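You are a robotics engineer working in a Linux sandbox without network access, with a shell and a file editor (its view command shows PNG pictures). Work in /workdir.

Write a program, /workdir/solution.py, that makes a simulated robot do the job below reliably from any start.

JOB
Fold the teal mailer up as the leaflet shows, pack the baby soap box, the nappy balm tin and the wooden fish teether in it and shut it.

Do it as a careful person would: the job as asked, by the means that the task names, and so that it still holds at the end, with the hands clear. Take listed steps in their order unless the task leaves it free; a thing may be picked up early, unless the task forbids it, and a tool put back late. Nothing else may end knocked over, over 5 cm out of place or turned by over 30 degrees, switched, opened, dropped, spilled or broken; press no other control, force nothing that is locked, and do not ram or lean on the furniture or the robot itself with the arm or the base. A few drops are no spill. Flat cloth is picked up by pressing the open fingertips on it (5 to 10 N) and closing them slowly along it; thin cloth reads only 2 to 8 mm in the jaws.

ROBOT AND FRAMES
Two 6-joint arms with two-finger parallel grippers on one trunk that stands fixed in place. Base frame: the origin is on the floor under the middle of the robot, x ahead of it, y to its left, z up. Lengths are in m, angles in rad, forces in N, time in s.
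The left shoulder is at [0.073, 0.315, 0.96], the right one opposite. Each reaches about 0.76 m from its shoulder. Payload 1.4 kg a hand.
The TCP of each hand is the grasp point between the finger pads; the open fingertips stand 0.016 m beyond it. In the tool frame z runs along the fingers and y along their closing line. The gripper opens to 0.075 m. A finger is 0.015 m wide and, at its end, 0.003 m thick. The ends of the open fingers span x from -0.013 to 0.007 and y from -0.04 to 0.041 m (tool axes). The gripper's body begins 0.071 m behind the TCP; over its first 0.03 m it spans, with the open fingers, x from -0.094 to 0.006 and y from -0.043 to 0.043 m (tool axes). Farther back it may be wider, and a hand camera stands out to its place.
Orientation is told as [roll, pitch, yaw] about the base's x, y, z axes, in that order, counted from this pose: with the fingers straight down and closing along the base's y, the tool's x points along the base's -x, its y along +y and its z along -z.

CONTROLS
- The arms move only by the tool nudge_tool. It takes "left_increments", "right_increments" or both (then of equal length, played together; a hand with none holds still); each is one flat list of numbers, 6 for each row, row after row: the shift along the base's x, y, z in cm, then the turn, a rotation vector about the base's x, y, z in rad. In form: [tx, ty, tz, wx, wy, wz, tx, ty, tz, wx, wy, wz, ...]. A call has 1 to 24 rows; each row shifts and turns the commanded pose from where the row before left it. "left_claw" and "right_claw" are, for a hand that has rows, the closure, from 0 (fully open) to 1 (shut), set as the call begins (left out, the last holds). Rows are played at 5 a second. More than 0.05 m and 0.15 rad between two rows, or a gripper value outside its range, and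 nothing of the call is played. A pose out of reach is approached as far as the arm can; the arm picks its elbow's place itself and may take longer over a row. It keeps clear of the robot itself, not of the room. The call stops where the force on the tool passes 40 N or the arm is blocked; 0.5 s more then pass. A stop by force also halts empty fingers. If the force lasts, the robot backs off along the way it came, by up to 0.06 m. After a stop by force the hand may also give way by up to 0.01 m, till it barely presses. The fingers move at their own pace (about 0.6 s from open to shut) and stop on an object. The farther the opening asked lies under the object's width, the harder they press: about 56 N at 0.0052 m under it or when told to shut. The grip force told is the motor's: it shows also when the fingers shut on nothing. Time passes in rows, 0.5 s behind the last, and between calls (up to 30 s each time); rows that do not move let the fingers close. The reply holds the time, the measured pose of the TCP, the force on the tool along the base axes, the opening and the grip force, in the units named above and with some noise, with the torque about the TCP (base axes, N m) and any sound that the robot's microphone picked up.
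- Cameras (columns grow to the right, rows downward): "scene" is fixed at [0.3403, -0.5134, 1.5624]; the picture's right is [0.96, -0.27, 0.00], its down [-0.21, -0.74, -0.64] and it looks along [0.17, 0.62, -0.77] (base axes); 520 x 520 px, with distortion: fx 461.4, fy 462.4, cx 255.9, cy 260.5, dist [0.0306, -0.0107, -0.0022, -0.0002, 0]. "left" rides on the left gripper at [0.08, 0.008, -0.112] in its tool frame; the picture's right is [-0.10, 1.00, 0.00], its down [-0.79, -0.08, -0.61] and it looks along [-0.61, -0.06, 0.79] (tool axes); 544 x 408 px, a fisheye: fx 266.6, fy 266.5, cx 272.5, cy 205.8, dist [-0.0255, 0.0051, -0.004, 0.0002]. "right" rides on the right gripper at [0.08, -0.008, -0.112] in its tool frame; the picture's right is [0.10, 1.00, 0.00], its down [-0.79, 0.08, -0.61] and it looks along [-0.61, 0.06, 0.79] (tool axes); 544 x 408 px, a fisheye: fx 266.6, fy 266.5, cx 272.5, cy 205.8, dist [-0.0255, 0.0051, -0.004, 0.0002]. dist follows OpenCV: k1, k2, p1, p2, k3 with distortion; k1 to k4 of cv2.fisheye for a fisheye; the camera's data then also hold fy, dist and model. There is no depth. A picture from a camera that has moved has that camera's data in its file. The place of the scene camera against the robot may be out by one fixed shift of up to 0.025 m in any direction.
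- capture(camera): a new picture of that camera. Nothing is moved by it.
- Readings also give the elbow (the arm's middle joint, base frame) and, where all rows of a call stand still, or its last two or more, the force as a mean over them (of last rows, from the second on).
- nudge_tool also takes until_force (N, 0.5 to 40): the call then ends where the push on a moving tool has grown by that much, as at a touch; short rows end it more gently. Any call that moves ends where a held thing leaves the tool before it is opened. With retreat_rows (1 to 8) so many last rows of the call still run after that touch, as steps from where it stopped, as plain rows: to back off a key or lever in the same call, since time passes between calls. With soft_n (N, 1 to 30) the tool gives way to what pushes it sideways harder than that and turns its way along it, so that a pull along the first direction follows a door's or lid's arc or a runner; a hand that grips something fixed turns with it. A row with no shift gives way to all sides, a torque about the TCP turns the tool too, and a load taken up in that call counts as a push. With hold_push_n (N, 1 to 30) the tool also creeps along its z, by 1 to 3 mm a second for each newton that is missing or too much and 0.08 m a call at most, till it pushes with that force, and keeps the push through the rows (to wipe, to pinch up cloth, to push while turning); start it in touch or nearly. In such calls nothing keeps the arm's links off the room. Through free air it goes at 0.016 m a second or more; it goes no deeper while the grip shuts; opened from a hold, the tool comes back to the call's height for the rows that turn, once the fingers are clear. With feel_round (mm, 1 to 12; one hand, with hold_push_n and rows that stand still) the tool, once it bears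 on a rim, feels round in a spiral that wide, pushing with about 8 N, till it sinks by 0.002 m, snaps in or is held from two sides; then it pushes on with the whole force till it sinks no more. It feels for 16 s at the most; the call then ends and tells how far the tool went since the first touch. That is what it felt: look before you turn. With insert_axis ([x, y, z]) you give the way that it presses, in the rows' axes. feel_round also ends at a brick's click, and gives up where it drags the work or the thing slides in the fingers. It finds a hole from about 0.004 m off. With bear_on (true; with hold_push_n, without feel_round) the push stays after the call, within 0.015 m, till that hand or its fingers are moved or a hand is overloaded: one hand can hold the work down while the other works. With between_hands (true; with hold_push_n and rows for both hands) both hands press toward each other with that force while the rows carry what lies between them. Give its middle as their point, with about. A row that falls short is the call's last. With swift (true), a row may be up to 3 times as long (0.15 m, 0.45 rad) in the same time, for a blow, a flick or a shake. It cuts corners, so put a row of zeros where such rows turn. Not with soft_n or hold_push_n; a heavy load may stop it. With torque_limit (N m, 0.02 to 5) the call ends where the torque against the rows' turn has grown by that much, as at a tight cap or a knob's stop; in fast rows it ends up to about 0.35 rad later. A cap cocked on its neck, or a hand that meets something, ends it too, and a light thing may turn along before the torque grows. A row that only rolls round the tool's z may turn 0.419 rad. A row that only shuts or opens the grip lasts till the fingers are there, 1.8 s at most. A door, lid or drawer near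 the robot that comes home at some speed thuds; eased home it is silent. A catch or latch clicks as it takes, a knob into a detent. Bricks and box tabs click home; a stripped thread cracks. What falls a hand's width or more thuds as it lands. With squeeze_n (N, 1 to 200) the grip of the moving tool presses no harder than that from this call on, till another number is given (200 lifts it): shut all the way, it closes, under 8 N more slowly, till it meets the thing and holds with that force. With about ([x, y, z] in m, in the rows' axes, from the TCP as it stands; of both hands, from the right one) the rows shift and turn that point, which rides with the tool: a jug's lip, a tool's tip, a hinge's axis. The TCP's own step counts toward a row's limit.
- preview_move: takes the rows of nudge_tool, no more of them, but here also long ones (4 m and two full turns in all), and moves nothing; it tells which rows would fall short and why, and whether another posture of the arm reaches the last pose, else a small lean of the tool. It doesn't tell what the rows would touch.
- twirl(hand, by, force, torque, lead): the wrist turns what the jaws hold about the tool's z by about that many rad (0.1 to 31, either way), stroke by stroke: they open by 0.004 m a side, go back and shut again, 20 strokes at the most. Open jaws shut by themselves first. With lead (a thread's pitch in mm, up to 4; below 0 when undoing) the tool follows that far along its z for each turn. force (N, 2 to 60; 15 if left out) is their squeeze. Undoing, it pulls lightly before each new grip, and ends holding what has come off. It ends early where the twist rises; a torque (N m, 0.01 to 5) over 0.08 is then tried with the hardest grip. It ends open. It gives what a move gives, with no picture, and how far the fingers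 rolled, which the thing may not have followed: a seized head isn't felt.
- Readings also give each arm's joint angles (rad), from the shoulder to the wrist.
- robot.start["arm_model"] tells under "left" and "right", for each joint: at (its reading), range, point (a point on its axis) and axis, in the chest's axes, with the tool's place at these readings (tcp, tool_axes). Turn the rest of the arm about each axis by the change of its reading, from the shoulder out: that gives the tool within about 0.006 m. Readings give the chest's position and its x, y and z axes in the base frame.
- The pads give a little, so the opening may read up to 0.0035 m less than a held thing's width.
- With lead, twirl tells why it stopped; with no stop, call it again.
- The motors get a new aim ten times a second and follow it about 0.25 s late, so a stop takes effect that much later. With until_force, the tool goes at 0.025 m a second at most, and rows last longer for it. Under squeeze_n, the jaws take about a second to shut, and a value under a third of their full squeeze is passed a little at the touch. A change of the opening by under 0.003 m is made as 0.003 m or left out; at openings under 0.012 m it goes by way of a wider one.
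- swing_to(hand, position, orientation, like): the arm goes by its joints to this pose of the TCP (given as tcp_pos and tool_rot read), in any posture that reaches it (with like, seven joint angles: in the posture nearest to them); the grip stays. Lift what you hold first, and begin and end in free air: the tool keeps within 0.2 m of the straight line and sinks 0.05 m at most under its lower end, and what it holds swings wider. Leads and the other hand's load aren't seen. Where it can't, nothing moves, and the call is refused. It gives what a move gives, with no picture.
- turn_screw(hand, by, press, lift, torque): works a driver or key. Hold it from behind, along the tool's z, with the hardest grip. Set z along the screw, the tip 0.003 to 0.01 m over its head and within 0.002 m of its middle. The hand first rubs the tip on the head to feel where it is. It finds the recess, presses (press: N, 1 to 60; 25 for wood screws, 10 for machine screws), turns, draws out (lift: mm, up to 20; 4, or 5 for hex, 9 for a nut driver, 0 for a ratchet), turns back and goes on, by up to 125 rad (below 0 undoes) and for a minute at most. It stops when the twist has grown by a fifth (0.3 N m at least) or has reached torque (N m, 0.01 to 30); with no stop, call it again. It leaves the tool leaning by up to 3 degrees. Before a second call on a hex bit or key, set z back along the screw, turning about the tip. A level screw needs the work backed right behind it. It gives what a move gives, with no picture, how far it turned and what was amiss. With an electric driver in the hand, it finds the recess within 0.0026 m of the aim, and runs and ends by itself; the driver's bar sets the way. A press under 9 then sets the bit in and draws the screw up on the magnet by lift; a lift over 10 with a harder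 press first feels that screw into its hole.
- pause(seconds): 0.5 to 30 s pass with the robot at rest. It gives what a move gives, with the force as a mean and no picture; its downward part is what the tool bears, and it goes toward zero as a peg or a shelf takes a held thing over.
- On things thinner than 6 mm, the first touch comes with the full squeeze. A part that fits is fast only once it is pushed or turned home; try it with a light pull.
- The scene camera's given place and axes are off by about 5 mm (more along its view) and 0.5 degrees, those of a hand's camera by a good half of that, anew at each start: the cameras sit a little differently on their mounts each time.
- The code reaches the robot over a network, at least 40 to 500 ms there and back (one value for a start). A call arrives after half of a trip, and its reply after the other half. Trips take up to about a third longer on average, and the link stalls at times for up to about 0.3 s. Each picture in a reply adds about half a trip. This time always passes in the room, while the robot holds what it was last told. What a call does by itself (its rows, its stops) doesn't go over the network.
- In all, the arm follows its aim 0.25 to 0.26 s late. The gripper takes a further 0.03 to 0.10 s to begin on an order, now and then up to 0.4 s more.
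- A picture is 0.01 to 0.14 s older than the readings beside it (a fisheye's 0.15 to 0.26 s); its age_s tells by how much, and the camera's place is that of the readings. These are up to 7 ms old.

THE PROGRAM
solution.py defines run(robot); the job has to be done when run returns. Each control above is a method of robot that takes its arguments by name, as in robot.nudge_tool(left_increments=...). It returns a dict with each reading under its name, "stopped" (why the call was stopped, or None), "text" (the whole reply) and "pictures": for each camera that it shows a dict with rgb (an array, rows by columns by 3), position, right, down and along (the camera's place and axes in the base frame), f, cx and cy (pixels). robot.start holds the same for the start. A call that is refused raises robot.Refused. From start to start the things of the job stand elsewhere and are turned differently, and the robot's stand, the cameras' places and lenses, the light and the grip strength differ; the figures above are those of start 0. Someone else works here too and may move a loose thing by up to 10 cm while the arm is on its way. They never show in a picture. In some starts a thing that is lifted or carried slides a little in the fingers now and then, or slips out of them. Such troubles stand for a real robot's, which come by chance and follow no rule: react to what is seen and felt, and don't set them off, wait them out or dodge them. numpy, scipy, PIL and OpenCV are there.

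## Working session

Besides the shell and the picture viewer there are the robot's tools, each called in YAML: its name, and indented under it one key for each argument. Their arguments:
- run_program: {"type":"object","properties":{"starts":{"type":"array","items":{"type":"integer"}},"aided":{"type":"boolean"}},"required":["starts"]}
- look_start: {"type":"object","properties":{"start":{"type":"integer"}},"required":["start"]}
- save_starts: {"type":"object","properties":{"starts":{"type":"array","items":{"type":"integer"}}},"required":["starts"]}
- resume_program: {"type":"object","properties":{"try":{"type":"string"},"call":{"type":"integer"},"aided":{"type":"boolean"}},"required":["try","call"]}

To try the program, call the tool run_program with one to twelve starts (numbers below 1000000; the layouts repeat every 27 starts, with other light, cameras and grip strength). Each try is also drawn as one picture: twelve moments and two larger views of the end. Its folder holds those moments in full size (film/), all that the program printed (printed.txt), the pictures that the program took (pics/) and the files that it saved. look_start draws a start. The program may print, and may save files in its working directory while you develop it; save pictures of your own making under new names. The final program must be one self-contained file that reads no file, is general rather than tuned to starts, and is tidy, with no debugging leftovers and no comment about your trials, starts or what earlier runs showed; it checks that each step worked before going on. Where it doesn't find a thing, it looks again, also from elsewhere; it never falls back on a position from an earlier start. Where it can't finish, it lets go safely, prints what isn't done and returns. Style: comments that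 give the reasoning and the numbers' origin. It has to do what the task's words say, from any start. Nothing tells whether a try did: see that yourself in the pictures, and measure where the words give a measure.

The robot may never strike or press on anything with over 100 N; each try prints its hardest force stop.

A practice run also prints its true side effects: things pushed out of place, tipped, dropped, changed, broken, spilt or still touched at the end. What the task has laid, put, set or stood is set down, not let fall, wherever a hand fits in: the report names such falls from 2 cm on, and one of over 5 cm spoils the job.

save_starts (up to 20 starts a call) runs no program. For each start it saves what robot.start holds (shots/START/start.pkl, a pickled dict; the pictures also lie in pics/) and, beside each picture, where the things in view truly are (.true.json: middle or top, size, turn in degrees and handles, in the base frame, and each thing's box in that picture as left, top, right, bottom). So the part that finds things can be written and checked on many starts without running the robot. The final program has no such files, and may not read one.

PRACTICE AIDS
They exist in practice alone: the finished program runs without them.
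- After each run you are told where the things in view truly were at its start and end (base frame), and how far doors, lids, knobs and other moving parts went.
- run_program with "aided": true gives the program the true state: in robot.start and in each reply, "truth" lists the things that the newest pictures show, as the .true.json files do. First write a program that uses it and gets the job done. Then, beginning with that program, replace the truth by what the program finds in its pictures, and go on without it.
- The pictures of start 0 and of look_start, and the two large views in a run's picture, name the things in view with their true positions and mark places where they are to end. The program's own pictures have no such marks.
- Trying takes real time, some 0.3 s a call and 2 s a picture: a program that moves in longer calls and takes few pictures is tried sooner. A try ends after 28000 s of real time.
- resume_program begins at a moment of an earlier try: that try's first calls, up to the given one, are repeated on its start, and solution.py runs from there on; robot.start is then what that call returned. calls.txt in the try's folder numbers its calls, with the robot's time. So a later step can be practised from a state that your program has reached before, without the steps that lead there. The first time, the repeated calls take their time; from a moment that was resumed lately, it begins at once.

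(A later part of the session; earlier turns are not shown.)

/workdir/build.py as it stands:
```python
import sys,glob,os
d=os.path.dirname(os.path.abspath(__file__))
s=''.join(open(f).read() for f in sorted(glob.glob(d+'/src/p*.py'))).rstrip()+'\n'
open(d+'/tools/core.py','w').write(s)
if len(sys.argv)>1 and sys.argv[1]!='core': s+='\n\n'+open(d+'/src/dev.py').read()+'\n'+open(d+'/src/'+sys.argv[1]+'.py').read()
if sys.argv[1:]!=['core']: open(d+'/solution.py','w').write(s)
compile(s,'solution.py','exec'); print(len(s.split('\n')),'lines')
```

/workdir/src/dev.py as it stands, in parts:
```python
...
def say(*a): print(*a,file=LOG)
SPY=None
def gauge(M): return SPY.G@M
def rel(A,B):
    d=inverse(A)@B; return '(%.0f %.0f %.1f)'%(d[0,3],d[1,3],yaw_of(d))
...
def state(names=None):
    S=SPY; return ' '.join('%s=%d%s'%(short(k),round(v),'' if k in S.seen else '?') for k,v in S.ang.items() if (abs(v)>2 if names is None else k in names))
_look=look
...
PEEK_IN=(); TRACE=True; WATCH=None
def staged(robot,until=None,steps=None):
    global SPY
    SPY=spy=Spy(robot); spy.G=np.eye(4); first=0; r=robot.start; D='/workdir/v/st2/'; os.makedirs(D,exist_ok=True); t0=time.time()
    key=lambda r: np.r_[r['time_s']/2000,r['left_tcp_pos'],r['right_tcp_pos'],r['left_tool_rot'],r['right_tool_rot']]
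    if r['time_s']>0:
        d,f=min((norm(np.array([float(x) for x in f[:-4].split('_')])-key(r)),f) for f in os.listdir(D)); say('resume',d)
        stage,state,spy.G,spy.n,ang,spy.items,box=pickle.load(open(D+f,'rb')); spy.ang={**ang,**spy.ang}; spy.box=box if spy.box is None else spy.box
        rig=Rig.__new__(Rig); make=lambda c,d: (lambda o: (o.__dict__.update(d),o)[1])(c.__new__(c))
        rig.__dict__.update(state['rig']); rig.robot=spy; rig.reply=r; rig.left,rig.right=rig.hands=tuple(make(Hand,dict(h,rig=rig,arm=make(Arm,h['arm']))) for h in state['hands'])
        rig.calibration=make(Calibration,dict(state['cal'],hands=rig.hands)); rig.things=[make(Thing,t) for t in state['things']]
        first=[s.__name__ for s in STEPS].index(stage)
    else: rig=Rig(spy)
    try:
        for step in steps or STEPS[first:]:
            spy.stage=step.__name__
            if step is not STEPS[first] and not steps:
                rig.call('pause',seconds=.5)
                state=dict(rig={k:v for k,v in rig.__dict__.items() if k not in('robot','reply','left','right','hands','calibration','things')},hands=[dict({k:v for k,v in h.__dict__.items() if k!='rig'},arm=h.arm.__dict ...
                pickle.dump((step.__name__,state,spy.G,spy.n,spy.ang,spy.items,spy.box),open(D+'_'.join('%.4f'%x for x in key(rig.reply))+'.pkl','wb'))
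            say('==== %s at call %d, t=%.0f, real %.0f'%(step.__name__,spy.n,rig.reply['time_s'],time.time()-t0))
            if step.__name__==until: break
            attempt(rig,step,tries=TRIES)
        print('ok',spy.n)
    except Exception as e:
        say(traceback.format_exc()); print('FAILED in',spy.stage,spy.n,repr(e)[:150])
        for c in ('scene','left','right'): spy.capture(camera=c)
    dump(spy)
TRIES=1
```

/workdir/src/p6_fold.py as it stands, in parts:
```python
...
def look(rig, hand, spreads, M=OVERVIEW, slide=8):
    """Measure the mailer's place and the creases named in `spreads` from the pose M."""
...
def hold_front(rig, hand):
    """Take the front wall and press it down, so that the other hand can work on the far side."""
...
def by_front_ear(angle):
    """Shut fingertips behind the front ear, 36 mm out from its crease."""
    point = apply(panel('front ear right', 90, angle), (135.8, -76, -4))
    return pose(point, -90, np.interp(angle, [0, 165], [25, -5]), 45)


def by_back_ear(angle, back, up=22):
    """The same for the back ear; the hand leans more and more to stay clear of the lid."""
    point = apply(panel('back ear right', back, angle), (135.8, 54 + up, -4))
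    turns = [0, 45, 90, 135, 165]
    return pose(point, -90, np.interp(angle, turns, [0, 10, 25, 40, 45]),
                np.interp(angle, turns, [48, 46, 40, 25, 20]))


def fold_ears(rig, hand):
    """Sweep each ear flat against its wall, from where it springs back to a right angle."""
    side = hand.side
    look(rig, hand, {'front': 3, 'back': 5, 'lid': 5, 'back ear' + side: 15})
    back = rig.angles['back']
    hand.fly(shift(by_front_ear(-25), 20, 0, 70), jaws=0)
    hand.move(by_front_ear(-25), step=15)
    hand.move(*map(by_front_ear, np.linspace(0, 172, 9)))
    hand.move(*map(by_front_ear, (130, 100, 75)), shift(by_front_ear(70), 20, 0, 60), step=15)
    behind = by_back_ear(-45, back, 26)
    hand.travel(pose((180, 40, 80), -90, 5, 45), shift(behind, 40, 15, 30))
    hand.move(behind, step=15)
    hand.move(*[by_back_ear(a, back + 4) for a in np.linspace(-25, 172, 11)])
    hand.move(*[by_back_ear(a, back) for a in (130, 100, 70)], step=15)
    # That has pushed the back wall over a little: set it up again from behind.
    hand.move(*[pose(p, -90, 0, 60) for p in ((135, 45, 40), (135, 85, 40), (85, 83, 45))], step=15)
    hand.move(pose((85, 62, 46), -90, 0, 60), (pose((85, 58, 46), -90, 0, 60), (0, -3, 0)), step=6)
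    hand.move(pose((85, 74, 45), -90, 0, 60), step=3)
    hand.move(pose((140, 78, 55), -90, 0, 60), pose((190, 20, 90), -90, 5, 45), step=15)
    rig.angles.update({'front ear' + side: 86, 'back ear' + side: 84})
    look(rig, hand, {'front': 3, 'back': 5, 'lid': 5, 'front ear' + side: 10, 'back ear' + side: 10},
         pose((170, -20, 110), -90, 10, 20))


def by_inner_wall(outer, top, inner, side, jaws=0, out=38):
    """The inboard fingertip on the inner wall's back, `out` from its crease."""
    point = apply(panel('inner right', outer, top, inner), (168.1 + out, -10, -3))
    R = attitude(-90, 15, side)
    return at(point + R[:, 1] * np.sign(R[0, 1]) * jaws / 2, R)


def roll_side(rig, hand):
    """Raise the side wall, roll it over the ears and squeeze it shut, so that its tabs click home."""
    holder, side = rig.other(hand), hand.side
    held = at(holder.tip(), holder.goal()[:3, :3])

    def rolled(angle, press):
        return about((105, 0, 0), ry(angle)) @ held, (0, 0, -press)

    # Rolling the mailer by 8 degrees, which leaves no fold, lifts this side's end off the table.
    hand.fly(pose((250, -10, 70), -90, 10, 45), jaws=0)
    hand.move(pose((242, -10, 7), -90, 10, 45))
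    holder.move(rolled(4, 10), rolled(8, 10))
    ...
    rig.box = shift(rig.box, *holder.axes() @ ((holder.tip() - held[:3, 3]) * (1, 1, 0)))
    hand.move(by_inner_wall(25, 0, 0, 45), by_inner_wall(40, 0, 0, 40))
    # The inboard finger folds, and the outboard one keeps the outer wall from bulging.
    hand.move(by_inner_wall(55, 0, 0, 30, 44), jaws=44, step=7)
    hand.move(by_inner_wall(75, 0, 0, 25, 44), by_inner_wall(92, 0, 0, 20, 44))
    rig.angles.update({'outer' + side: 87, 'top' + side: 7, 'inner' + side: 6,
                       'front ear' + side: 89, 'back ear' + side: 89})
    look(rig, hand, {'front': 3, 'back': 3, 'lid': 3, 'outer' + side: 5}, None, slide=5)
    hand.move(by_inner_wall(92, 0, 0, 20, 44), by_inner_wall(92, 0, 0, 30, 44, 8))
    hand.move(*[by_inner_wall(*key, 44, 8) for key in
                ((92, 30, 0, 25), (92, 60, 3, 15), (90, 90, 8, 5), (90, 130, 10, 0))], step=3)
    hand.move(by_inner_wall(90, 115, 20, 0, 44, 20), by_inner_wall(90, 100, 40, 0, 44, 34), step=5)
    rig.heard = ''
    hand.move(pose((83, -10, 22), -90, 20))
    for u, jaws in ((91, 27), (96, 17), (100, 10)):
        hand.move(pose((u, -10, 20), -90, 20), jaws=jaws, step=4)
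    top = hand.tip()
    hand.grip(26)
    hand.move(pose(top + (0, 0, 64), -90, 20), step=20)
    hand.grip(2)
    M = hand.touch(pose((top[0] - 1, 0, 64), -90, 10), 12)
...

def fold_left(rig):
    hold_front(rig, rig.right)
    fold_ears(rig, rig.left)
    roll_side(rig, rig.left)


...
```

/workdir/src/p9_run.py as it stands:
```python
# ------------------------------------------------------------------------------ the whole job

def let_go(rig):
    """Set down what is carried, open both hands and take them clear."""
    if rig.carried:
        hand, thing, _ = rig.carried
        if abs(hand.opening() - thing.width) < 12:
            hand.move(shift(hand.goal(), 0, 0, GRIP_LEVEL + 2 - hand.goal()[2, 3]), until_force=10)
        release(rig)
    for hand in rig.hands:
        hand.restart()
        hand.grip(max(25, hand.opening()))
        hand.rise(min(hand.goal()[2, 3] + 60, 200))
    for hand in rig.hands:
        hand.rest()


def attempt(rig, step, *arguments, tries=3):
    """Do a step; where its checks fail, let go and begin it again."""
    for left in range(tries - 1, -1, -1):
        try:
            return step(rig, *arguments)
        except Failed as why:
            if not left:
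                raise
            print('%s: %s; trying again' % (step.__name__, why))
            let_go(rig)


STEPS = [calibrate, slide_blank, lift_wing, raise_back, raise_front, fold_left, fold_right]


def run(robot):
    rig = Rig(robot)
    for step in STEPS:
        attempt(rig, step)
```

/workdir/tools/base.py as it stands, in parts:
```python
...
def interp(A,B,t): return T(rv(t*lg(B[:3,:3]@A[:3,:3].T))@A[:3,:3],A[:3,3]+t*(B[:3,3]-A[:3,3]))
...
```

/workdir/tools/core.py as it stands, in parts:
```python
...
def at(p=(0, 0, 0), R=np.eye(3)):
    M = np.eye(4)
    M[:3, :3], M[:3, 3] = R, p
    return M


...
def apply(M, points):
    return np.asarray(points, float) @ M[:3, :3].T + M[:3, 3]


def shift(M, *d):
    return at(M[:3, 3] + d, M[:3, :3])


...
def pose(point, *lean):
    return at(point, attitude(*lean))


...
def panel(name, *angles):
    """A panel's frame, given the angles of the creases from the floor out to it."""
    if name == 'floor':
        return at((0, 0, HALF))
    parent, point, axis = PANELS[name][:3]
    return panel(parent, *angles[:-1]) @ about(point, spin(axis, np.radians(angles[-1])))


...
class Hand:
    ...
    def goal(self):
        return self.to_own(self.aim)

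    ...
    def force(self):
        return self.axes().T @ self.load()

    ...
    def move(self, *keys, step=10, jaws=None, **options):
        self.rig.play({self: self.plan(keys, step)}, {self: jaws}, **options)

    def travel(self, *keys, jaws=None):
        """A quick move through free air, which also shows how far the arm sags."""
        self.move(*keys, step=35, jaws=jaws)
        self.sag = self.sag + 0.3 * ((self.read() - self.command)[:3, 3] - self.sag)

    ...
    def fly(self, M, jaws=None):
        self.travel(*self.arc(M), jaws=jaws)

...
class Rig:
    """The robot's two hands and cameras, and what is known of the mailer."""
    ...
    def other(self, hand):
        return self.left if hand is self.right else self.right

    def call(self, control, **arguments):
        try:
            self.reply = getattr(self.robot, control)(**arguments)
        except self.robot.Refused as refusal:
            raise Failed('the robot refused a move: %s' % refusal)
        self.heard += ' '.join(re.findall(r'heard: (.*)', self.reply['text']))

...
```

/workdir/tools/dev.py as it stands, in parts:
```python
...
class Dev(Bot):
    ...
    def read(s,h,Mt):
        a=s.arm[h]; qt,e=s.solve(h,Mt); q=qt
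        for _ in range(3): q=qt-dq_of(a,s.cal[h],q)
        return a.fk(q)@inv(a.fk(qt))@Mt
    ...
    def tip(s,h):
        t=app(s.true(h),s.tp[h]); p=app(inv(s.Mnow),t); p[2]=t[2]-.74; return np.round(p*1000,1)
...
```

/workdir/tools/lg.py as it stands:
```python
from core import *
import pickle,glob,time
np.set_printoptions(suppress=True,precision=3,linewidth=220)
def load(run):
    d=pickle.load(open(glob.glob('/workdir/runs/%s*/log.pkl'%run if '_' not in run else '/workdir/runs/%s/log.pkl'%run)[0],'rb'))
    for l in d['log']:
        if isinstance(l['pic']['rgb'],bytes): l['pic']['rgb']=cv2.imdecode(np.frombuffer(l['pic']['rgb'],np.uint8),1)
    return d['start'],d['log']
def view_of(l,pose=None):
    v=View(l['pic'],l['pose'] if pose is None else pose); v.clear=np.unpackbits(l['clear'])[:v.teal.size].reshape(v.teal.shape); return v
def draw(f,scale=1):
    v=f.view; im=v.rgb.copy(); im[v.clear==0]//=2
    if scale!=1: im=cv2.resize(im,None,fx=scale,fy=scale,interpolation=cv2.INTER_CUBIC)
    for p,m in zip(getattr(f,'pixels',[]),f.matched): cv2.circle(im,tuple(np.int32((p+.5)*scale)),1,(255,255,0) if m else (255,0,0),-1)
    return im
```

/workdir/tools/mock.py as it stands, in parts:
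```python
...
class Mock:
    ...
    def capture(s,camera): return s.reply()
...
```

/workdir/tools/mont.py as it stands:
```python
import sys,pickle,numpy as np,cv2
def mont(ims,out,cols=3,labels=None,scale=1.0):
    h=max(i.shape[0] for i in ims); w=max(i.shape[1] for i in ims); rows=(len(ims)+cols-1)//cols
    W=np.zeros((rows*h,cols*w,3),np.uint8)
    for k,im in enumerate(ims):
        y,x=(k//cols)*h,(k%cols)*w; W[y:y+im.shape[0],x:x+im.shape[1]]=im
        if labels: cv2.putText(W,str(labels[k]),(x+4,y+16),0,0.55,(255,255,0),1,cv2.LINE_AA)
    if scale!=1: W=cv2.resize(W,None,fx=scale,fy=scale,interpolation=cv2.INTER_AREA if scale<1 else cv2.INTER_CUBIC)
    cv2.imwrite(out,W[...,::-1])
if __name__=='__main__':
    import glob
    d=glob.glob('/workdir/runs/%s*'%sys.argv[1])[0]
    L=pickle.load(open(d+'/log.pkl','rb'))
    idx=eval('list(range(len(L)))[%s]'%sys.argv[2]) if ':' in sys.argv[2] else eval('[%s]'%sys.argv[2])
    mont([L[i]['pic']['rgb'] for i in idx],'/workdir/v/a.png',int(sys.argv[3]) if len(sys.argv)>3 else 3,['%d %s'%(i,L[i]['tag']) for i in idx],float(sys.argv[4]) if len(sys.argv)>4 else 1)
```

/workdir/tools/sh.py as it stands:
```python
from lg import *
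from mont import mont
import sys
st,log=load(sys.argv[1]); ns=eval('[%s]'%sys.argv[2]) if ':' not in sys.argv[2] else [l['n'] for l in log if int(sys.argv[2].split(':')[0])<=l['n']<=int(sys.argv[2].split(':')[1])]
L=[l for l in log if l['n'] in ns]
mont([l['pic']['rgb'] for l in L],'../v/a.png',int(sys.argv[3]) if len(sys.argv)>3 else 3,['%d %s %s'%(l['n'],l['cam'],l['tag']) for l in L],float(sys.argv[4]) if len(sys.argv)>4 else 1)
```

```bash
cd /workdir; sed -n '/roll_side/,$p' runs/092_start13/log.txt | cut -c1-220 | grep -v '^  File\|^    '; sed -n 1,16p runs/067_start9/printed.txt
```

```text
  #341 roll_side:1355 l [251  -9  71] lag [-1 -1 -1] F [-1 -2  0] op 0.0 il=0 tl=0 ol=0 back=81 front=88 box(0 0 0.0)
  #343 roll_side:1356 l [244  -9   7] lag [-2 -1  0] F [ 0 -1  2] op 0.0 il=0 tl=0 ol=0 back=81 front=88 box(0 0 0.0)
  #345 roll_side:1357 r [ 55 -52  39] lag [-4 -1  5] F [-3  1  6] op 2.5 il=0 tl=0 ol=0 back=81 front=89 box(9 -0 0.2) tilt 3
  #347 roll_side:1358 l [209 -10  15] lag [-1  0  2] F [ 1  2 -2] op 0.0 il=0 tl=1 ol=2 back=81 front=89 box(10 -0 0.2) tilt 3
  #349 roll_side:1359 r [ 56 -54  35] lag [-11   0   0] F [ 7 -1 24] op 2.5 il=3 tl=3 ol=6 back=81 front=90 box(11 -1 0.0)
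  #351 roll_side:1361 l [187  -8  63] lag [-3 -2  3] F [ 2  0 -2] op 0.0 il=12 tl=14 ol=27 back=81 front=90 box(-0 -1 0.0)
  #353 roll_side:1363 l [185  -9  72] lag [-2 -1  1] F [ 1  1 -2] op 44.2 il=8 tl=10 ol=47 back=81 front=90 box(-0 -1 0.0)
  #355 roll_side:1364 l [126  -9  96] lag [-3 -1  1] F [-1  3  0] op 44.2 il=6 tl=8 ol=85 back=81 front=90 box(-0 -1 0.0)
#357 look roll_side left 281/303 err (2 1 -0.4) moved (2 0 -0.3) front 88/90 back 80/81 lid -25/-26? ol 85/85 | off:  
  #360 roll_side:1368 l [125  -9  62] lag [-2 -1  1] F [0 0 2] op 44.2 il=2 tl=5 ol=90 back=81 front=90 box(0 0 0.0)
  #362 roll_side:1369 l [129 -11  55] lag [-17   1  -4] F [ 8 -2  9] op 43.7 il=10 tl=14 ol=91 back=81 front=90 box(0 0 0.0)
  #364 roll_side:1371 l [133 -10  48] lag [-38   0 -14] F [14 -1 22] op 43.0 il=10 tl=20 ol=91 back=81 front=90 box(0 -0 -0.1)
  #366 roll_side:1373 l [137  -7  42] lag [-54  -3 -20] F [15  1 32] op 42.5 il=2 tl=35 ol=91 back=81 front=90 box(0 -0 -0.1)
  #368 roll_side:1375 l [131  -6  34] lag [-40  -4 -14] F [10 -1 24] op 26.0 il=2 tl=33 ol=91 back=81 front=90 box(0 -0 -0.1)
  #370 roll_side:1375 l [126  -6  30] lag [-30  -4 -10] F [ 9  1 19] op 16.0 il=2 tl=30 ol=91 back=81 front=90 box(0 -0 -0.1)
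  #372 roll_side:1375 l [122  -7  28] lag [-22  -3  -8] F [ 6  1 13] op 9.0 il=2 tl=28 ol=91 back=81 front=90 box(0 -0 -0.1)
  #374 roll_side:1377 l [131  -7  30] lag [-31  -3 -10] F [10  1 19] op 25.0 il=2 tl=31 ol=91 back=81 front=90 box(0 0 -0.3)
  #376 roll_side:1378 l [124  -6  90] lag [-3 -1  3] F [ 0  0 -2] op 26.0 il=2 tl=18 ol=82 back=81 front=90 box(0 0 -0.3)
  #378 roll_side:1379 l [124  -5  91] lag [-2 -2  1] F [ 1 -1 -1] op 2.0 il=2 tl=18 ol=77 back=81 front=90 box(0 0 -0.3)
#387 touch left [121.  -0.  53.] F [0. 0. 2.]
  #389 roll_side:1381 l [122   0  81] lag [-1  0  2] F [ 0  1 -1] op 2.0 il=2 tl=18 ol=78 back=81 front=90 box(0 0 -0.3)
#392 look roll_side left 123/181 err (4 2 0.6) moved (4 2 0.1) back 82/81 lid -31/-26 ol 91/78? tl 90/15 il 90/1 | off:  
Traceback (most recent call last):
<run_path>.Failed: the left side wall has not locked

state 194.0_0.4931_0.1545_0.8101_0.3524_-0.0511_0.7980.pkl 0.0001 194.0
#6 rolled [ 56 -57  42] F [-2  2  5] F=89 B=80 eFL=86 eBL=? oL=0 tL=0 iL=0 box [11 -4] 1
[([0.41, -0.017, 0.747], 3)]
#9 flat [ 55 -58  39] F [ 8  2 26] F=90 B=80 eFL=86 eBL=84 oL=7 tL=4 iL=3 box [12 -4] 1
#11 40 [-188   -9   62] F [-2  1 -2] F=90 B=80 eFL=86 eBL=84 oL=30 tL=12 iL=11 box [0 0] 0
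#14 90 [-125  -10   97] F [-1 -1 -1] F=90 B=80 eFL=89 eBL=89 oL=87 tL=7 iL=6 box [0 0] 0
#17 t [-112   -8   61] F [-4 -2 15] F=90 B=81 eFL=92 eBL=94 oL=90 tL=76 iL=33 box [0 0] 0
#19 s34 [-91  -9  37] F [-1 -2  4] F=90 B=82 eFL=89 eBL=93 oL=89 tL=84 iL=48 box [0 0] 0
#22 27 [-92  -8  20] F [1 2 1] F=90 B=84 eFL=90 eBL=92 oL=90 tL=88 iL=70 box [-1  0] 0
  ! ['stopped in row 1 (left hand): the held thing left the tool; the commanded pose is now the measured one']
#25 10 [-100   -8   19] F [0 0 0] F=90 B=84 eFL=90 eBL=90 oL=90 tL=75 iL=105 box [-1  0] 0
0.0095
#28 open [-100   -8   19] F [0 0 0] F=90 B=84 eFL=90 eBL=90 oL=90 tL=75 iL=104 box [-1  0] 0
#31 up [-100   -8   82] F [ 0  0 -1] F=90 B=84 eFL=90 eBL=90 oL=90 tL=75 iL=104 box [-1  0] 0
  ! ['heard: click, click']
  touch [-97.3   1.3  62.8] [-97.1   1.3  62.9] [ 1.  3. 11.]
```

```bash
cd /workdir; python3 - <<'E'
s=open('src/p6_fold.py').read()
old=s[s.index("    hand.move(by_inner_wall(92, 0, 0, 20, 44), by_inner_wall(92, 0, 0, 30, 44, 8))"):s.index("    rig.heard = ''")]
new='''    hand.move(by_inner_wall(92, 0, 0, 20, 22, 32), jaws=22, step=3)
    hand.move(*[by_inner_wall(*key, 22, 32) for key in
                ((90, 25, 10, 15), (90, 45, 22, 8), (90, 58, 33, 0))], step=6)
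    # The narrow top strip folds only under a push close to it: the outboard finger gives that.
    hand.move((shift(hand.goal(), 0, 0, -8), (0, 0, -12)), step=3)
    hand.move(by_inner_wall(90, 56, 32, 0, 22, 32), step=5)
    hand.move(by_inner_wall(90, 56, 32, 0, 44, 32), jaws=44, step=4)
    hand.move(by_inner_wall(90, 85, 30, 0, 44, 32), by_inner_wall(90, 95, 45, 0, 44, 34), step=5)
'''
s=s.replace(old,new)
s=s[:s.index("def fold_left")]
s=s.replace('''    side = hand.side
    look(rig, hand, {'front': 3''','''    side = hand.side
    hold_front(rig, rig.other(hand))
    look(rig, hand, {'front': 3''')
s=s.replace('''    held = at(holder.tip()''','''    hold_front(rig, holder)
    held = at(holder.tip()''')
open('src/p6_fold.py','w').write(s)
s=open('src/p9_run.py').read()
s=s[:s.index("STEPS = ")]+'''STEPS = [('calibrate the arms', calibrate),
         ('slide the mailer into reach', slide_blank),
         ('lift the lid wing', lift_wing),
         ('raise the back wall', raise_back),
         ('raise the front wall', raise_front),
         ('fold in the left ears', fold_ears, 'left'),
         ('lock the left side wall', roll_side, 'left'),
         ('fold in the right ears', fold_ears, 'right'),
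         ('lock the right side wall', roll_side, 'right')]


def run(robot):
    rig = Rig(robot)
    for _, step, *hands in STEPS:
        attempt(rig, step, *[getattr(rig, name) for name in hands])
'''
open('src/p9_run.py','w').write(s)
s=open('src/dev.py').read()
s=s.replace("first=[s.__name__ for s in STEPS].index(stage)","first=[nm(s) for s in STEPS].index({'fold_left':'fold_ears_left'}.get(stage,stage))")
s=s.replace("def staged(robot","nm=lambda s: '_'.join([s[1].__name__,*map(str,s[2:])])\ndef staged(robot")
s=s.replace("for step in steps or STEPS[first:]:","for step in [('',f) for f in steps] if steps else STEPS[first:]:").replace("step.__name__","nm(step)")
s=s.replace("attempt(rig,step,tries=TRIES)","attempt(rig,step[1],*[getattr(rig,n) for n in step[2:]],tries=TRIES)")
open('src/dev.py','w').write(s)
E
cat > src/x_all.py <<'E'
ORACLE=True; PEEK_IN=('roll_side_left','roll_side_right'); WATCH=[n+s for n in ('outer','top','inner') for s in(' left',' right')]+['front','back']
def run(robot): staged(robot)
E
python3 build.py x_all
```

```text
1572 lines
```

resume_program:
  try: "091_start13"
  call: 307
  aided: true

```text
start 13: the program ran to its end; ended at 526 s after 57 calls; force stops 1, the hardest at 50 N; side effects: gift mailer front is still touched; gift mailer left side is still touched; gift mailer left inner is still touched; picture: runs/093_start13/film.png
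truly, at the start (base frame, m): teal mailer middle [0.377, 0.026, 0.741], turned -56.0 degrees; baby soap box middle [0.519, 0.36, 0.749], turned 94.0 degrees; teal mailer inside top [0.38, 0.029, 0.743], turned -56.0 degrees; nappy balm tin middle [0.491, 0.491, 0.749], turned -19.0 degrees; wooden fish teether middle [0.653, -0.179, 0.749], turned -90.0 degrees; teal mailer left inner wall middle [0.267, 0.19, 0.741], turned to 0.0 degrees (shut 90.0, open 0.0); teal mailer left wall top middle [0.285, 0.163, 0.741], turned to 0.0 degrees (shut 90.0, open 0.0); teal mailer left back ear middle [0.376, 0.175, 0.741], turned to 0.0 degrees (shut 90.0, open 0.0); teal mailer left outer wall middle [0.303, 0.136, 0.741], turned to -0.0 degrees (shut 90.0, open 0.0); teal mailer left lid wing middle [0.451, 0.212, 0.741], turned to 0.0 degrees (shut 90.0, open 0.0); teal mailer left front ear middle [0.24, 0.084, 0.741], turned to -0.0 degrees (shut 90.0, open 0.0); teal mailer back wall middle [0.446, 0.073, 0.741], turned to -0.0 degrees (shut 90.0, open 0.0); teal mailer lid middle [0.513, 0.118, 0.741], turned to -0.0 degrees (shut 90.0, open 0.0); teal mailer front wall middle [0.308, -0.02, 0.741], turned to -0.0 degrees (shut 90.0, open 0.0); teal mailer tuck flap middle [0.578, 0.161, 0.741], turned to -0.0 degrees (shut 90.0, open 0.0); teal mailer right front ear middle [0.378, -0.122, 0.741], turned to -0.0 degrees (shut 90.0, open 0.0)
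truly, at the end (base frame, m): teal mailer middle [0.418, -0.006, 0.741], turned -89.0 degrees; baby soap box middle [0.519, 0.36, 0.749], turned 94.0 degrees; teal mailer inside top [0.422, -0.006, 0.743], turned -89.0 degrees; nappy balm tin middle [0.491, 0.491, 0.749], turned -19.0 degrees; wooden fish teether middle [0.575, -0.304, 0.749], turned -178.0 degrees; teal mailer left inner wall middle [0.417, 0.071, 0.798], turned to 19.2 degrees (shut 90.0, open 0.0); teal mailer left wall top middle [0.417, 0.102, 0.8], turned to 85.2 degrees (shut 90.0, open 0.0); teal mailer left outer wall middle [0.417, 0.101, 0.77], turned to 81.4 degrees (shut 90.0, open 0.0); teal mailer left front ear middle [0.387, 0.094, 0.769], turned to 88.8 degrees (shut 90.0, open 0.0); teal mailer front wall middle [0.364, -0.007, 0.77], turned to 89.9 degrees (shut 90.0, open 0.0); teal mailer left back ear middle [0.451, 0.095, 0.772], turned to 87.8 degrees (shut 90.0, open 0.0); teal mailer right front ear middle [0.366, -0.131, 0.769], turned to 0.0 degrees (shut 90.0, open 0.0); teal mailer right outer wall middle [0.42, -0.139, 0.742], turned to 0.9 degrees (shut 90.0, open 0.0); teal mailer left lid wing middle [0.507, 0.108, 0.844], turned to 1.2 degrees (shut 90.0, open 0.0); teal mailer back wall middle [0.476, -0.006, 0.77], turned to 83.1 degrees (shut 90.0, open 0.0); teal mailer right wall top middle [0.42, -0.171, 0.742], turned to 0.1 degrees (shut 90.0, open 0.0)
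truly, parts that move: teal mailer left inner wall turns from 90 (shut) to 0 (open) degrees: 0 at the start, 0 to 21.8 on the way, 19.2 at the end; teal mailer left wall top turns from 90 (shut) to 0 (open) degrees: 0 at the start, 0 to 85.8 on the way, 85.2 at the end; teal mailer left back ear turns from 90 (shut) to 0 (open) degrees: 0 at the start, -21 to 165 on the way, 87.8 at the end; teal mailer left outer wall turns from 90 (shut) to 0 (open) degrees: -0 at the start, -0 to 90.4 on the way, 81.4 at the end; teal mailer left lid wing turns from 90 (shut) to 0 (open) degrees: 0 at the start, 0 to 1.7 on the way, 1.2 at the end; teal mailer left front ear turns from 90 (shut) to 0 (open) degrees: -0 at the start, -0 to 163.8 on the way, 88.8 at the end; teal mailer back wall turns from 90 (shut) to 0 (open) degrees: -0 at the start, -0 to 92.6 on the way, 83.1 at the end; teal mailer lid turns from 90 (shut) to 0 (open) degrees: -0 at the start, -26.9 to -0 on the way, -26.2 at the end
FAILED in roll_side_left 361 Failed('a move was stopped (stopped in row 2 (left hand): the force on the tool passed its limit at 50 N (the readings are from after the stop); the c
```

```bash
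cd /workdir; sed -n '/==== roll_side/,$p' runs/093_start13/log.txt | cut -c1-220 | grep -v '^  File\|^    ' | sed 's/ir=0.\? //; s/tr=0.\? //; s/or=[01].\? //'; python3 build.py core; cd tools; python3 sh.py 093 358:370 2
```

```text
==== roll_side_left at call 328, t=494, real 66
  #330 roll_side:1357 l [251  -9  71] lag [-1 -1 -1] F [-1 -2  1] op 0.0 il=0 tl=0 ol=0 back=81 front=88 box(0 0 0.0)
  #332 roll_side:1358 l [244  -9   6] lag [-2 -1  1] F [ 1 -2  2] op 0.0 il=0 tl=0 ol=0 back=81 front=88 box(0 0 0.0)
  #334 roll_side:1359 r [ 55 -52  39] lag [-4 -2  4] F [-4  2  5] op 2.5 il=0 tl=0 ol=0 back=81 front=89 or=3 box(9 -0 0.2) tilt 3
  #336 roll_side:1360 l [209 -10  15] lag [-1  0  2] F [ 1  1 -2] op 0.0 il=1 tl=1 ol=2 back=81 front=89 or=3 box(9 -0 0.2) tilt 3
  #338 roll_side:1361 r [ 57 -54  36] lag [-11   1   0] F [ 8 -2 25] op 2.5 il=2 tl=3 ol=6 back=81 front=90 box(11 -1 0.1)
  #340 roll_side:1363 l [187  -8  62] lag [-3 -2  3] F [ 2  0 -1] op 0.0 il=14 tl=17 ol=24 back=81 front=90 box(-0 -1 0.1)
  #342 roll_side:1365 l [185  -9  71] lag [-2 -1  2] F [ 0  0 -2] op 44.2 il=8 tl=12 ol=46 back=81 front=90 box(-0 -1 0.1)
  #344 roll_side:1366 l [126  -9  95] lag [-3 -1  2] F [ 2 -3  0] op 44.2 il=6 tl=10 ol=85 back=81 front=90 box(-0 -1 -0.2)
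#346 look roll_side left 286/305 err (2 1 -0.0) moved (2 0 -0.2) front 88/90 back 80/81 lid -25/-26? ol 85/85 | off:  
  #349 roll_side:1370 l [115 -10  93] lag [-2  0  1] F [ 2 -1  1] op 22.2 il=4 tl=7 ol=87 back=81 front=90 box(0 0 0.0)
  #351 roll_side:1371 l [ 81 -11  67] lag [-5  1 -1] F [ 5 -3  3] op 22.2 il=22 tl=65 ol=90 back=81 front=90 box(0 0 0.0)
  #353 roll_side:1374 l [78 -7 66] lag [-1 -3 -9] F [ 0 -1 24] op 22.2 il=18 tl=78 ol=90 back=82 front=90 box(0 0 0.0)
  #355 roll_side:1375 l [79 -9 67] lag [-2 -1  1] F [0 2 0] op 22.2 il=13 tl=75 ol=90 back=83 front=90 box(-0 0 0.0)
  #357 roll_side:1376 l [86 -7 67] lag [ 2 -3  0] F [-2  3  1] op 44.2 il=14 tl=77 ol=86 back=83 front=90 box(-0 0 0.0)
  #359 roll_side:1377 l [89 -8 58] lag [  5  -2 -23] F [-2 -5 36] op 44.2 il=18 tl=86 ol=82 back=83 front=90 box(-0 0 0.0)
   ! 360 stopped in row 2 (left hand): the force on the tool passed its limit at 50 N (the readings are from after the stop); the commanded pose is now the measured one
  #361 roll_side:1379 l [90 -8 62] lag [0 0 0] F [ 1 -3 16] op 44.2 il=19 tl=85 ol=81 back=83 front=90 box(-0 0 0.0)
Traceback (most recent call last):
<run_path>.Failed: a move was stopped (stopped in row 2 (left hand): the force on the tool passed its limit at 50 N (the readings are from after the stop); the commanded pose is now the measured one)

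1439 lines
```

View /workdir/v/a.png

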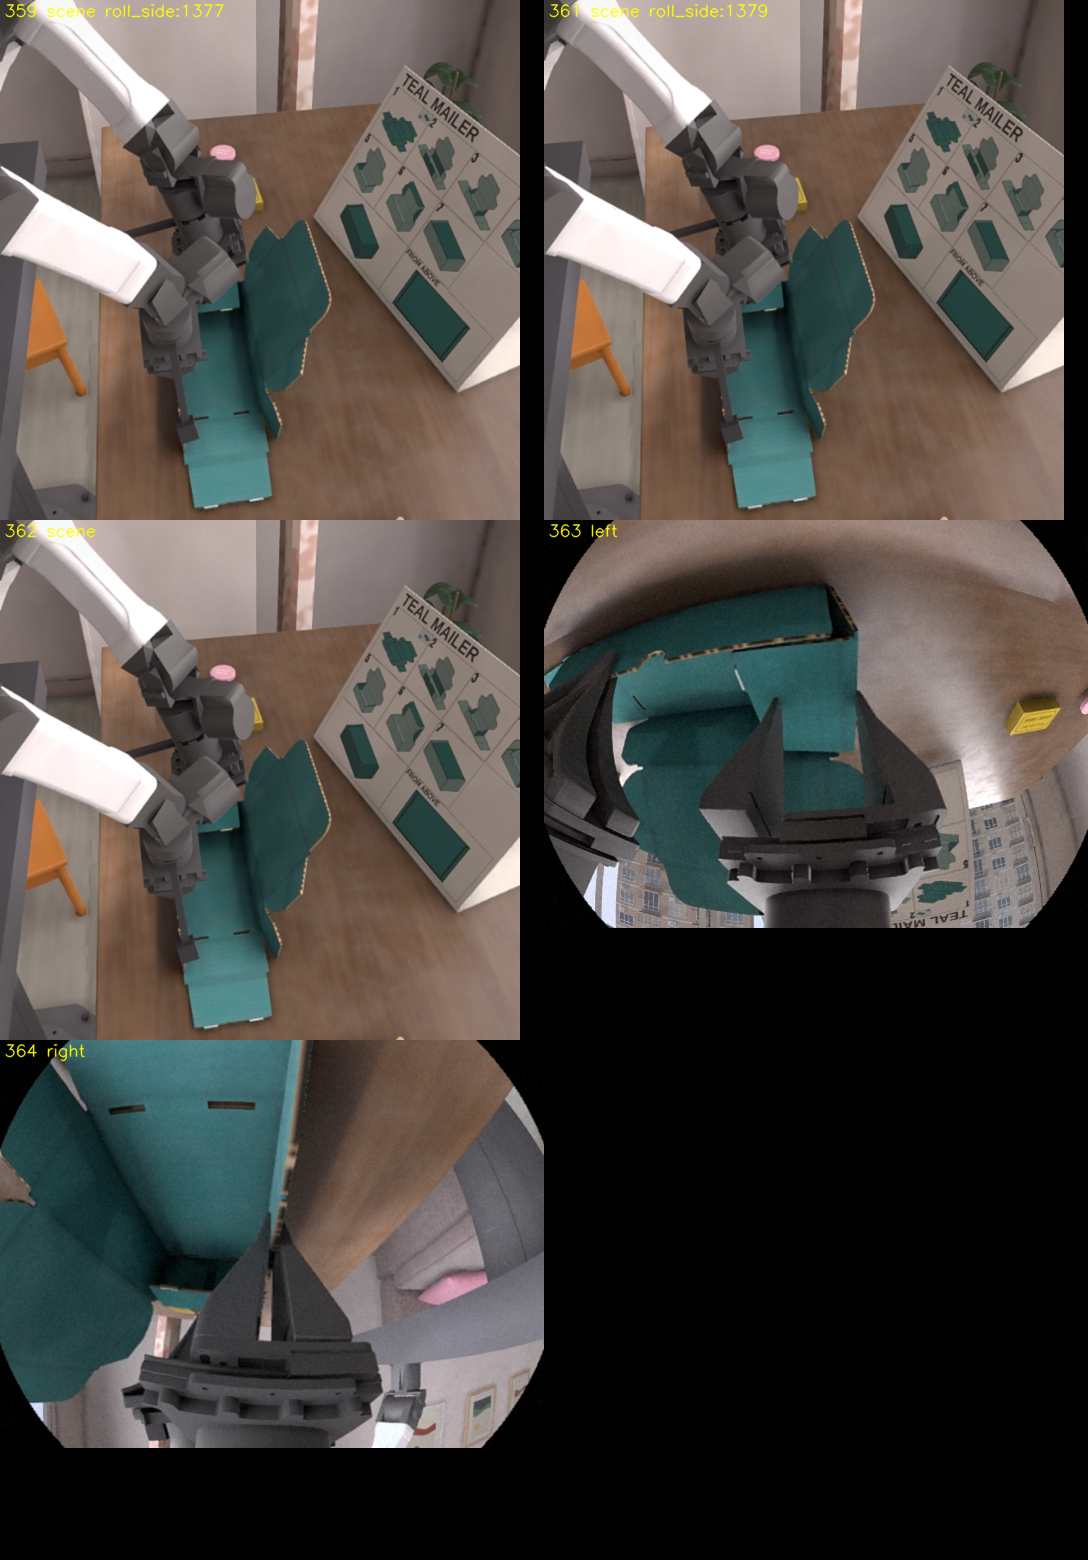

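```bash
cd /workdir; cat > src/x_t.py <<'E'
ORACLE=True; TRACE=False
def test(rig):
    h=rig.left; S=SPY
    def see(t): S.capture(camera='scene'); say(t,h.tip().round(),h.force().round(),state(['back','lid','front','back ear left']),rel(rig.box,gauge(S.box)))
    see('start')
    def B(a): return pose(apply(panel('back',a),(85,54+46,-4)),-90,0,60)
    h.fly(pose((190,40,80),-90,5,45),jaws=0); h.move(pose((190,110,45),-90,0,60),pose((150,110,45),-90,0,60),pose((85,100,40),-90,0,60),step=15); see('behind')
    for a in (93,105,120):
        h.move(*[B(x) for x in np.linspace(70,a,5)],step=6); see('push %d'%a)
        h.move(*[B(x) for x in np.linspace(a,65,5)],step=6); see('rest')
    h.move(*[B(x) for x in np.linspace(70,120,5)],step=6); rig.call('pause',seconds=15); see('held 15 s')
    h.move(*[B(x) for x in np.linspace(a,65,5)],step=6); see('rest'); rig.call('pause',seconds=20); see('20 s later')
def run(robot): staged(robot,steps=[test])
E
python3 build.py x_t
```

```text
1583 lines
```

resume_program:
  try: "091_start13"
  call: 307
  aided: true

```text
start 13: the program ran to its end; ended at 520 s after 23 calls; force stops 0; side effects: gift mailer front is still touched; gift mailer left dust is still touched; picture: runs/094_start13/film.png
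truly, at the start (base frame, m): teal mailer middle [0.377, 0.026, 0.741], turned -56.0 degrees; baby soap box middle [0.519, 0.36, 0.749], turned 94.0 degrees; teal mailer inside top [0.38, 0.029, 0.743], turned -56.0 degrees; nappy balm tin middle [0.491, 0.491, 0.749], turned -19.0 degrees; wooden fish teether middle [0.653, -0.179, 0.749], turned -90.0 degrees; teal mailer left inner wall middle [0.267, 0.19, 0.741], turned to 0.0 degrees (shut 90.0, open 0.0); teal mailer left wall top middle [0.285, 0.163, 0.741], turned to 0.0 degrees (shut 90.0, open 0.0); teal mailer left back ear middle [0.376, 0.175, 0.741], turned to 0.0 degrees (shut 90.0, open 0.0); teal mailer left outer wall middle [0.303, 0.136, 0.741], turned to -0.0 degrees (shut 90.0, open 0.0); teal mailer left lid wing middle [0.451, 0.212, 0.741], turned to 0.0 degrees (shut 90.0, open 0.0); teal mailer left front ear middle [0.24, 0.084, 0.741], turned to -0.0 degrees (shut 90.0, open 0.0); teal mailer back wall middle [0.446, 0.073, 0.741], turned to -0.0 degrees (shut 90.0, open 0.0); teal mailer lid middle [0.513, 0.118, 0.741], turned to -0.0 degrees (shut 90.0, open 0.0); teal mailer front wall middle [0.308, -0.02, 0.741], turned to -0.0 degrees (shut 90.0, open 0.0); teal mailer tuck flap middle [0.578, 0.161, 0.741], turned to -0.0 degrees (shut 90.0, open 0.0); teal mailer right front ear middle [0.378, -0.122, 0.741], turned to -0.0 degrees (shut 90.0, open 0.0)
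truly, at the end (base frame, m): teal mailer middle [0.419, 0.006, 0.741], turned -89.0 degrees; baby soap box middle [0.519, 0.36, 0.749], turned 94.0 degrees; teal mailer inside top [0.423, 0.006, 0.743], turned -89.0 degrees; nappy balm tin middle [0.491, 0.491, 0.749], turned -19.0 degrees; wooden fish teether middle [0.575, -0.304, 0.749], turned -178.0 degrees; teal mailer left back ear middle [0.476, 0.13, 0.769], turned to -15.3 degrees (shut 90.0, open 0.0); teal mailer front wall middle [0.364, 0.005, 0.77], turned to 88.5 degrees (shut 90.0, open 0.0); teal mailer left lid wing middle [0.489, 0.12, 0.849], turned to 1.5 degrees (shut 90.0, open 0.0); teal mailer right front ear middle [0.367, -0.119, 0.769], turned to 0.0 degrees (shut 90.0, open 0.0); teal mailer left outer wall middle [0.417, 0.138, 0.742], turned to 0.1 degrees (shut 90.0, open 0.0); teal mailer back wall middle [0.473, 0.007, 0.771], turned to 91.4 degrees (shut 90.0, open 0.0); teal mailer right outer wall middle [0.422, -0.127, 0.742], turned to 0.7 degrees (shut 90.0, open 0.0); teal mailer left wall top middle [0.416, 0.171, 0.742], turned to -0.0 degrees (shut 90.0, open 0.0); teal mailer lid middle [0.492, 0.007, 0.848], turned to -23.8 degrees (shut 90.0, open 0.0); teal mailer left inner wall middle [0.415, 0.202, 0.742], turned to -0.0 degrees (shut 90.0, open 0.0); teal mailer right wall top middle [0.422, -0.159, 0.742], turned to -0.0 degrees (shut 90.0, open 0.0)
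truly, parts that move: teal mailer left inner wall turns from 90 (shut) to 0 (open) degrees: 0 at the start, 0 to 0 on the way, -0 at the end; teal mailer left wall top turns from 90 (shut) to 0 (open) degrees: 0 at the start, 0 to 0 on the way, -0 at the end; teal mailer left back ear turns from 90 (shut) to 0 (open) degrees: 0 at the start, -21 to 0 on the way, -15.3 at the end; teal mailer left outer wall turns from 90 (shut) to 0 (open) degrees: -0 at the start, -0 to 0.1 on the way, 0.1 at the end; teal mailer left lid wing turns from 90 (shut) to 0 (open) degrees: 0 at the start, -0.6 to 1.5 on the way, 1.5 at the end; teal mailer left front ear turns from 90 (shut) to 0 (open) degrees: -0 at the start, -0 to 0.1 on the way, 0.1 at the end; teal mailer back wall turns from 90 (shut) to 0 (open) degrees: -0 at the start, -0 to 120.3 on the way, 91.4 at the end; teal mailer lid turns from 90 (shut) to 0 (open) degrees: -0 at the start, -26.9 to -0 on the way, -23.8 at the end
ok 330
```

```bash
cd /workdir; cat runs/094*/log.txt | cut -c1-200
```

```text
resume 0.0014499999999999938
==== test at call 307, t=454, real 0
start [157. -53. 181.] [ 2. -2. -1.] bel=-31? back=74 lid=-27 front=88 (0 0 0.0)
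behind [ 89. 101.  38.] [ 2.  5. -2.] bel=-21 back=75 lid=-27 front=88 (1 0 -0.3)
push 93 [88. 59. 45.] [ 1.  5. -3.] bel=-1 back=95 lid=-27 front=88 (1 0 -0.2)
rest [87. 77. 41.] [-0. -4.  0.] bel=-14 back=81 lid=-26 front=88 (1 0 -0.2)
push 105 [88. 50. 44.] [ 1.  4. -2.] bel=-6 back=106 lid=-26 front=88 (1 0 -0.2)
rest [87. 78. 42.] [-0. -4.  1.] bel=-16 back=89 lid=-24 front=88 (1 0 -0.3)
push 120 [88. 41. 42.] [ 1.  5. -2.] bel=-11 back=119 lid=-25 front=88 (1 -0 0.0)
rest [86. 79. 42.] [-1. -4.  1.] bel=-15 back=92 lid=-25 front=88 (1 -0 -0.2)
held 15 s [87. 38. 42.] [ 1.  3. -1.] bel=-12 back=120 lid=-24 front=88 (1 -1 0.0)
rest [85. 78. 42.] [-1. -4.  2.] bel=-15 back=92 lid=-24 front=88 (1 -1 0.0)
20 s later [85. 79. 41.] [-0. -2.  1.] bel=-15 back=91 lid=-24 front=88 (1 -1 0.0)
```

```bash
cd /workdir; python3 - <<'E'
s=open('src/p6_fold.py').read()
old=s[s.index("def by_back_ear"):s.index("def by_inner_wall")]
new='''def by_back_ear(angle, back):
    """The same for the back ear, low down so as not to push the wall over; leaning off the lid."""
    point = apply(panel('back ear right', back, angle), (139.8, 71, -4))
    turns = [0, 45, 90, 135, 165]
    return pose(point, -90, np.interp(angle, turns, [0, 10, 25, 40, 45]),
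                np.interp(angle, turns, [48, 46, 40, 25, 20]))


def square_back(rig, hand):
    """Set the back wall upright from behind: if it leans, its ear stands too high to be covered."""
    def behind(angle):
        return pose(apply(panel('back', angle), (85, 100, -4)), -90, 0, 60)

    way = [pose((190, 40, 80), -90, 5, 45)] + [pose((u, 110, 45), -90, 0, 60) for u in (190, 85)]
    hand.fly(way[0], jaws=0)
    hand.move(*way[1:], step=20)
    hand.move(*map(behind, (70, 90, 114, 90, 70)), step=6)
    hand.move(*way[::-1], step=20)
    rig.angles.update({'back': 91, 'lid': -25})


def fold_ears(rig, hand):
    """Sweep each ear flat against its wall, from where it springs back to a right angle."""
    side = hand.side
    hold_front(rig, rig.other(hand))
    look(rig, hand, {'front': 3, 'back': 5, 'lid': 5, 'back ear' + side: 15})
    if rig.angles['back'] < 85:
        square_back(rig, hand)
    back = rig.angles['back']
    hand.fly(shift(by_front_ear(-25), 20, 0, 70), jaws=0)
    hand.move(by_front_ear(-25), step=15)
    hand.move(*map(by_front_ear, np.linspace(0, 172, 9)))
    hand.move(*map(by_front_ear, (130, 100, 75)), shift(by_front_ear(70), 20, 0, 60), step=15)
    behind = shift(by_back_ear(-45, back), 0, 0, 4)
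    hand.travel(pose((180, 40, 80), -90, 5, 45), shift(behind, 40, 15, 30))
    hand.move(behind, step=15)
    hand.move(*[by_back_ear(a, back) for a in np.linspace(-25, 170, 11)])
    hand.move(*[by_back_ear(a, back) for a in (130, 100, 70)], step=15)
    hand.move(pose((150, 10, 50), -90, 15, 40), step=15)
    rig.angles.update({'front ear' + side: 86, 'back ear' + side: 84})
    look(rig, hand, {'front': 3, 'back': 5, 'lid': 5, 'front ear' + side: 10, 'back ear' + side: 10},
         pose((170, -20, 110), -90, 10, 20))


'''
s=s.replace(old,new)
old=s[s.index("    hand.move(by_inner_wall(90, 56, 32, 0, 22, 32), step=5)"):s.index("    rig.heard = ''")]
new='''    hand.move(by_inner_wall(90, 55, 25, 0, 22, 32), step=5)
    hand.move(by_inner_wall(90, 55, 25, 0, 54, 32), jaws=54, step=6)
    hand.move(by_inner_wall(90, 85, 30, 0, 54, 32), step=5)
    hand.move(by_inner_wall(90, 95, 45, 0, 44, 34), jaws=44, step=5)
'''
s=s.replace(old,new)
open('src/p6_fold.py','w').write(s)
s=open('src/dev.py').read()
s=s.replace("if (abs(v)>2 if names is None else k in names))","if abs(v)>2 and (names is None or k in names))")
open('src/dev.py','w').write(s)
E
python3 build.py x_all
```

```text
1584 lines
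```

resume_program:
  try: "091_start13"
  call: 307
  aided: true

```text
start 13: the program ran to its end; ended at 556 s after 87 calls; force stops 0; side effects: gift mailer front is still touched; picture: runs/095_start13/film.png
truly, at the start (base frame, m): teal mailer middle [0.377, 0.026, 0.741], turned -56.0 degrees; baby soap box middle [0.519, 0.36, 0.749], turned 94.0 degrees; teal mailer inside top [0.38, 0.029, 0.743], turned -56.0 degrees; nappy balm tin middle [0.491, 0.491, 0.749], turned -19.0 degrees; wooden fish teether middle [0.653, -0.179, 0.749], turned -90.0 degrees; teal mailer left inner wall middle [0.267, 0.19, 0.741], turned to 0.0 degrees (shut 90.0, open 0.0); teal mailer left wall top middle [0.285, 0.163, 0.741], turned to 0.0 degrees (shut 90.0, open 0.0); teal mailer left back ear middle [0.376, 0.175, 0.741], turned to 0.0 degrees (shut 90.0, open 0.0); teal mailer left outer wall middle [0.303, 0.136, 0.741], turned to -0.0 degrees (shut 90.0, open 0.0); teal mailer left lid wing middle [0.451, 0.212, 0.741], turned to 0.0 degrees (shut 90.0, open 0.0); teal mailer left front ear middle [0.24, 0.084, 0.741], turned to -0.0 degrees (shut 90.0, open 0.0); teal mailer back wall middle [0.446, 0.073, 0.741], turned to -0.0 degrees (shut 90.0, open 0.0); teal mailer lid middle [0.513, 0.118, 0.741], turned to -0.0 degrees (shut 90.0, open 0.0); teal mailer front wall middle [0.308, -0.02, 0.741], turned to -0.0 degrees (shut 90.0, open 0.0); teal mailer tuck flap middle [0.578, 0.161, 0.741], turned to -0.0 degrees (shut 90.0, open 0.0); teal mailer right front ear middle [0.378, -0.122, 0.741], turned to -0.0 degrees (shut 90.0, open 0.0)
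truly, at the end (base frame, m): teal mailer middle [0.418, -0.005, 0.742], turned -89.0 degrees; baby soap box middle [0.519, 0.36, 0.749], turned 94.0 degrees; teal mailer inside top [0.422, -0.005, 0.743], turned -89.0 degrees; nappy balm tin middle [0.491, 0.491, 0.749], turned -19.0 degrees; wooden fish teether middle [0.575, -0.304, 0.749], turned -178.0 degrees; teal mailer front wall middle [0.364, -0.006, 0.77], turned to 90.2 degrees (shut 90.0, open 0.0); teal mailer right front ear middle [0.366, -0.129, 0.769], turned to 0.0 degrees (shut 90.0, open 0.0); teal mailer right outer wall middle [0.42, -0.138, 0.742], turned to 0.9 degrees (shut 90.0, open 0.0); teal mailer back wall middle [0.479, -0.005, 0.77], turned to 77.1 degrees (shut 90.0, open 0.0); teal mailer right wall top middle [0.42, -0.17, 0.742], turned to 0.0 degrees (shut 90.0, open 0.0); teal mailer right back ear middle [0.487, -0.127, 0.767], turned to -17.9 degrees (shut 90.0, open 0.0); teal mailer right inner wall middle [0.421, -0.202, 0.743], turned to -0.0 degrees (shut 90.0, open 0.0); teal mailer left front ear middle [0.385, 0.104, 0.769], turned to 66.6 degrees (shut 90.0, open 0.0); teal mailer lid middle [0.517, -0.004, 0.84], turned to -24.6 degrees (shut 90.0, open 0.0); teal mailer right lid wing middle [0.516, -0.117, 0.843], turned to 10.4 degrees (shut 90.0, open 0.0); teal mailer left lid wing middle [0.516, 0.109, 0.841], turned to 1.2 degrees (shut 90.0, open 0.0)
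truly, parts that move: teal mailer left inner wall turns from 90 (shut) to 0 (open) degrees: 0 at the start, -1.3 to 13.1 on the way, -1.2 at the end; teal mailer left wall top turns from 90 (shut) to 0 (open) degrees: 0 at the start, 0 to 42.7 on the way, 25 at the end; teal mailer left back ear turns from 90 (shut) to 0 (open) degrees: 0 at the start, -21 to 157.4 on the way, 80.1 at the end; teal mailer left outer wall turns from 90 (shut) to 0 (open) degrees: -0 at the start, -0 to 9.7 on the way, 0 at the end; teal mailer left lid wing turns from 90 (shut) to 0 (open) degrees: 0 at the start, 0 to 1.4 on the way, 1.2 at the end; teal mailer left front ear turns from 90 (shut) to 0 (open) degrees: -0 at the start, -0 to 167 on the way, 66.6 at the end; teal mailer back wall turns from 90 (shut) to 0 (open) degrees: -0 at the start, -0 to 86.2 on the way, 77.1 at the end; teal mailer lid turns from 90 (shut) to 0 (open) degrees: -0 at the start, -26.9 to -0 on the way, -24.6 at the end
FAILED in roll_side_left 391 Failed('the left side wall has not locked')
```

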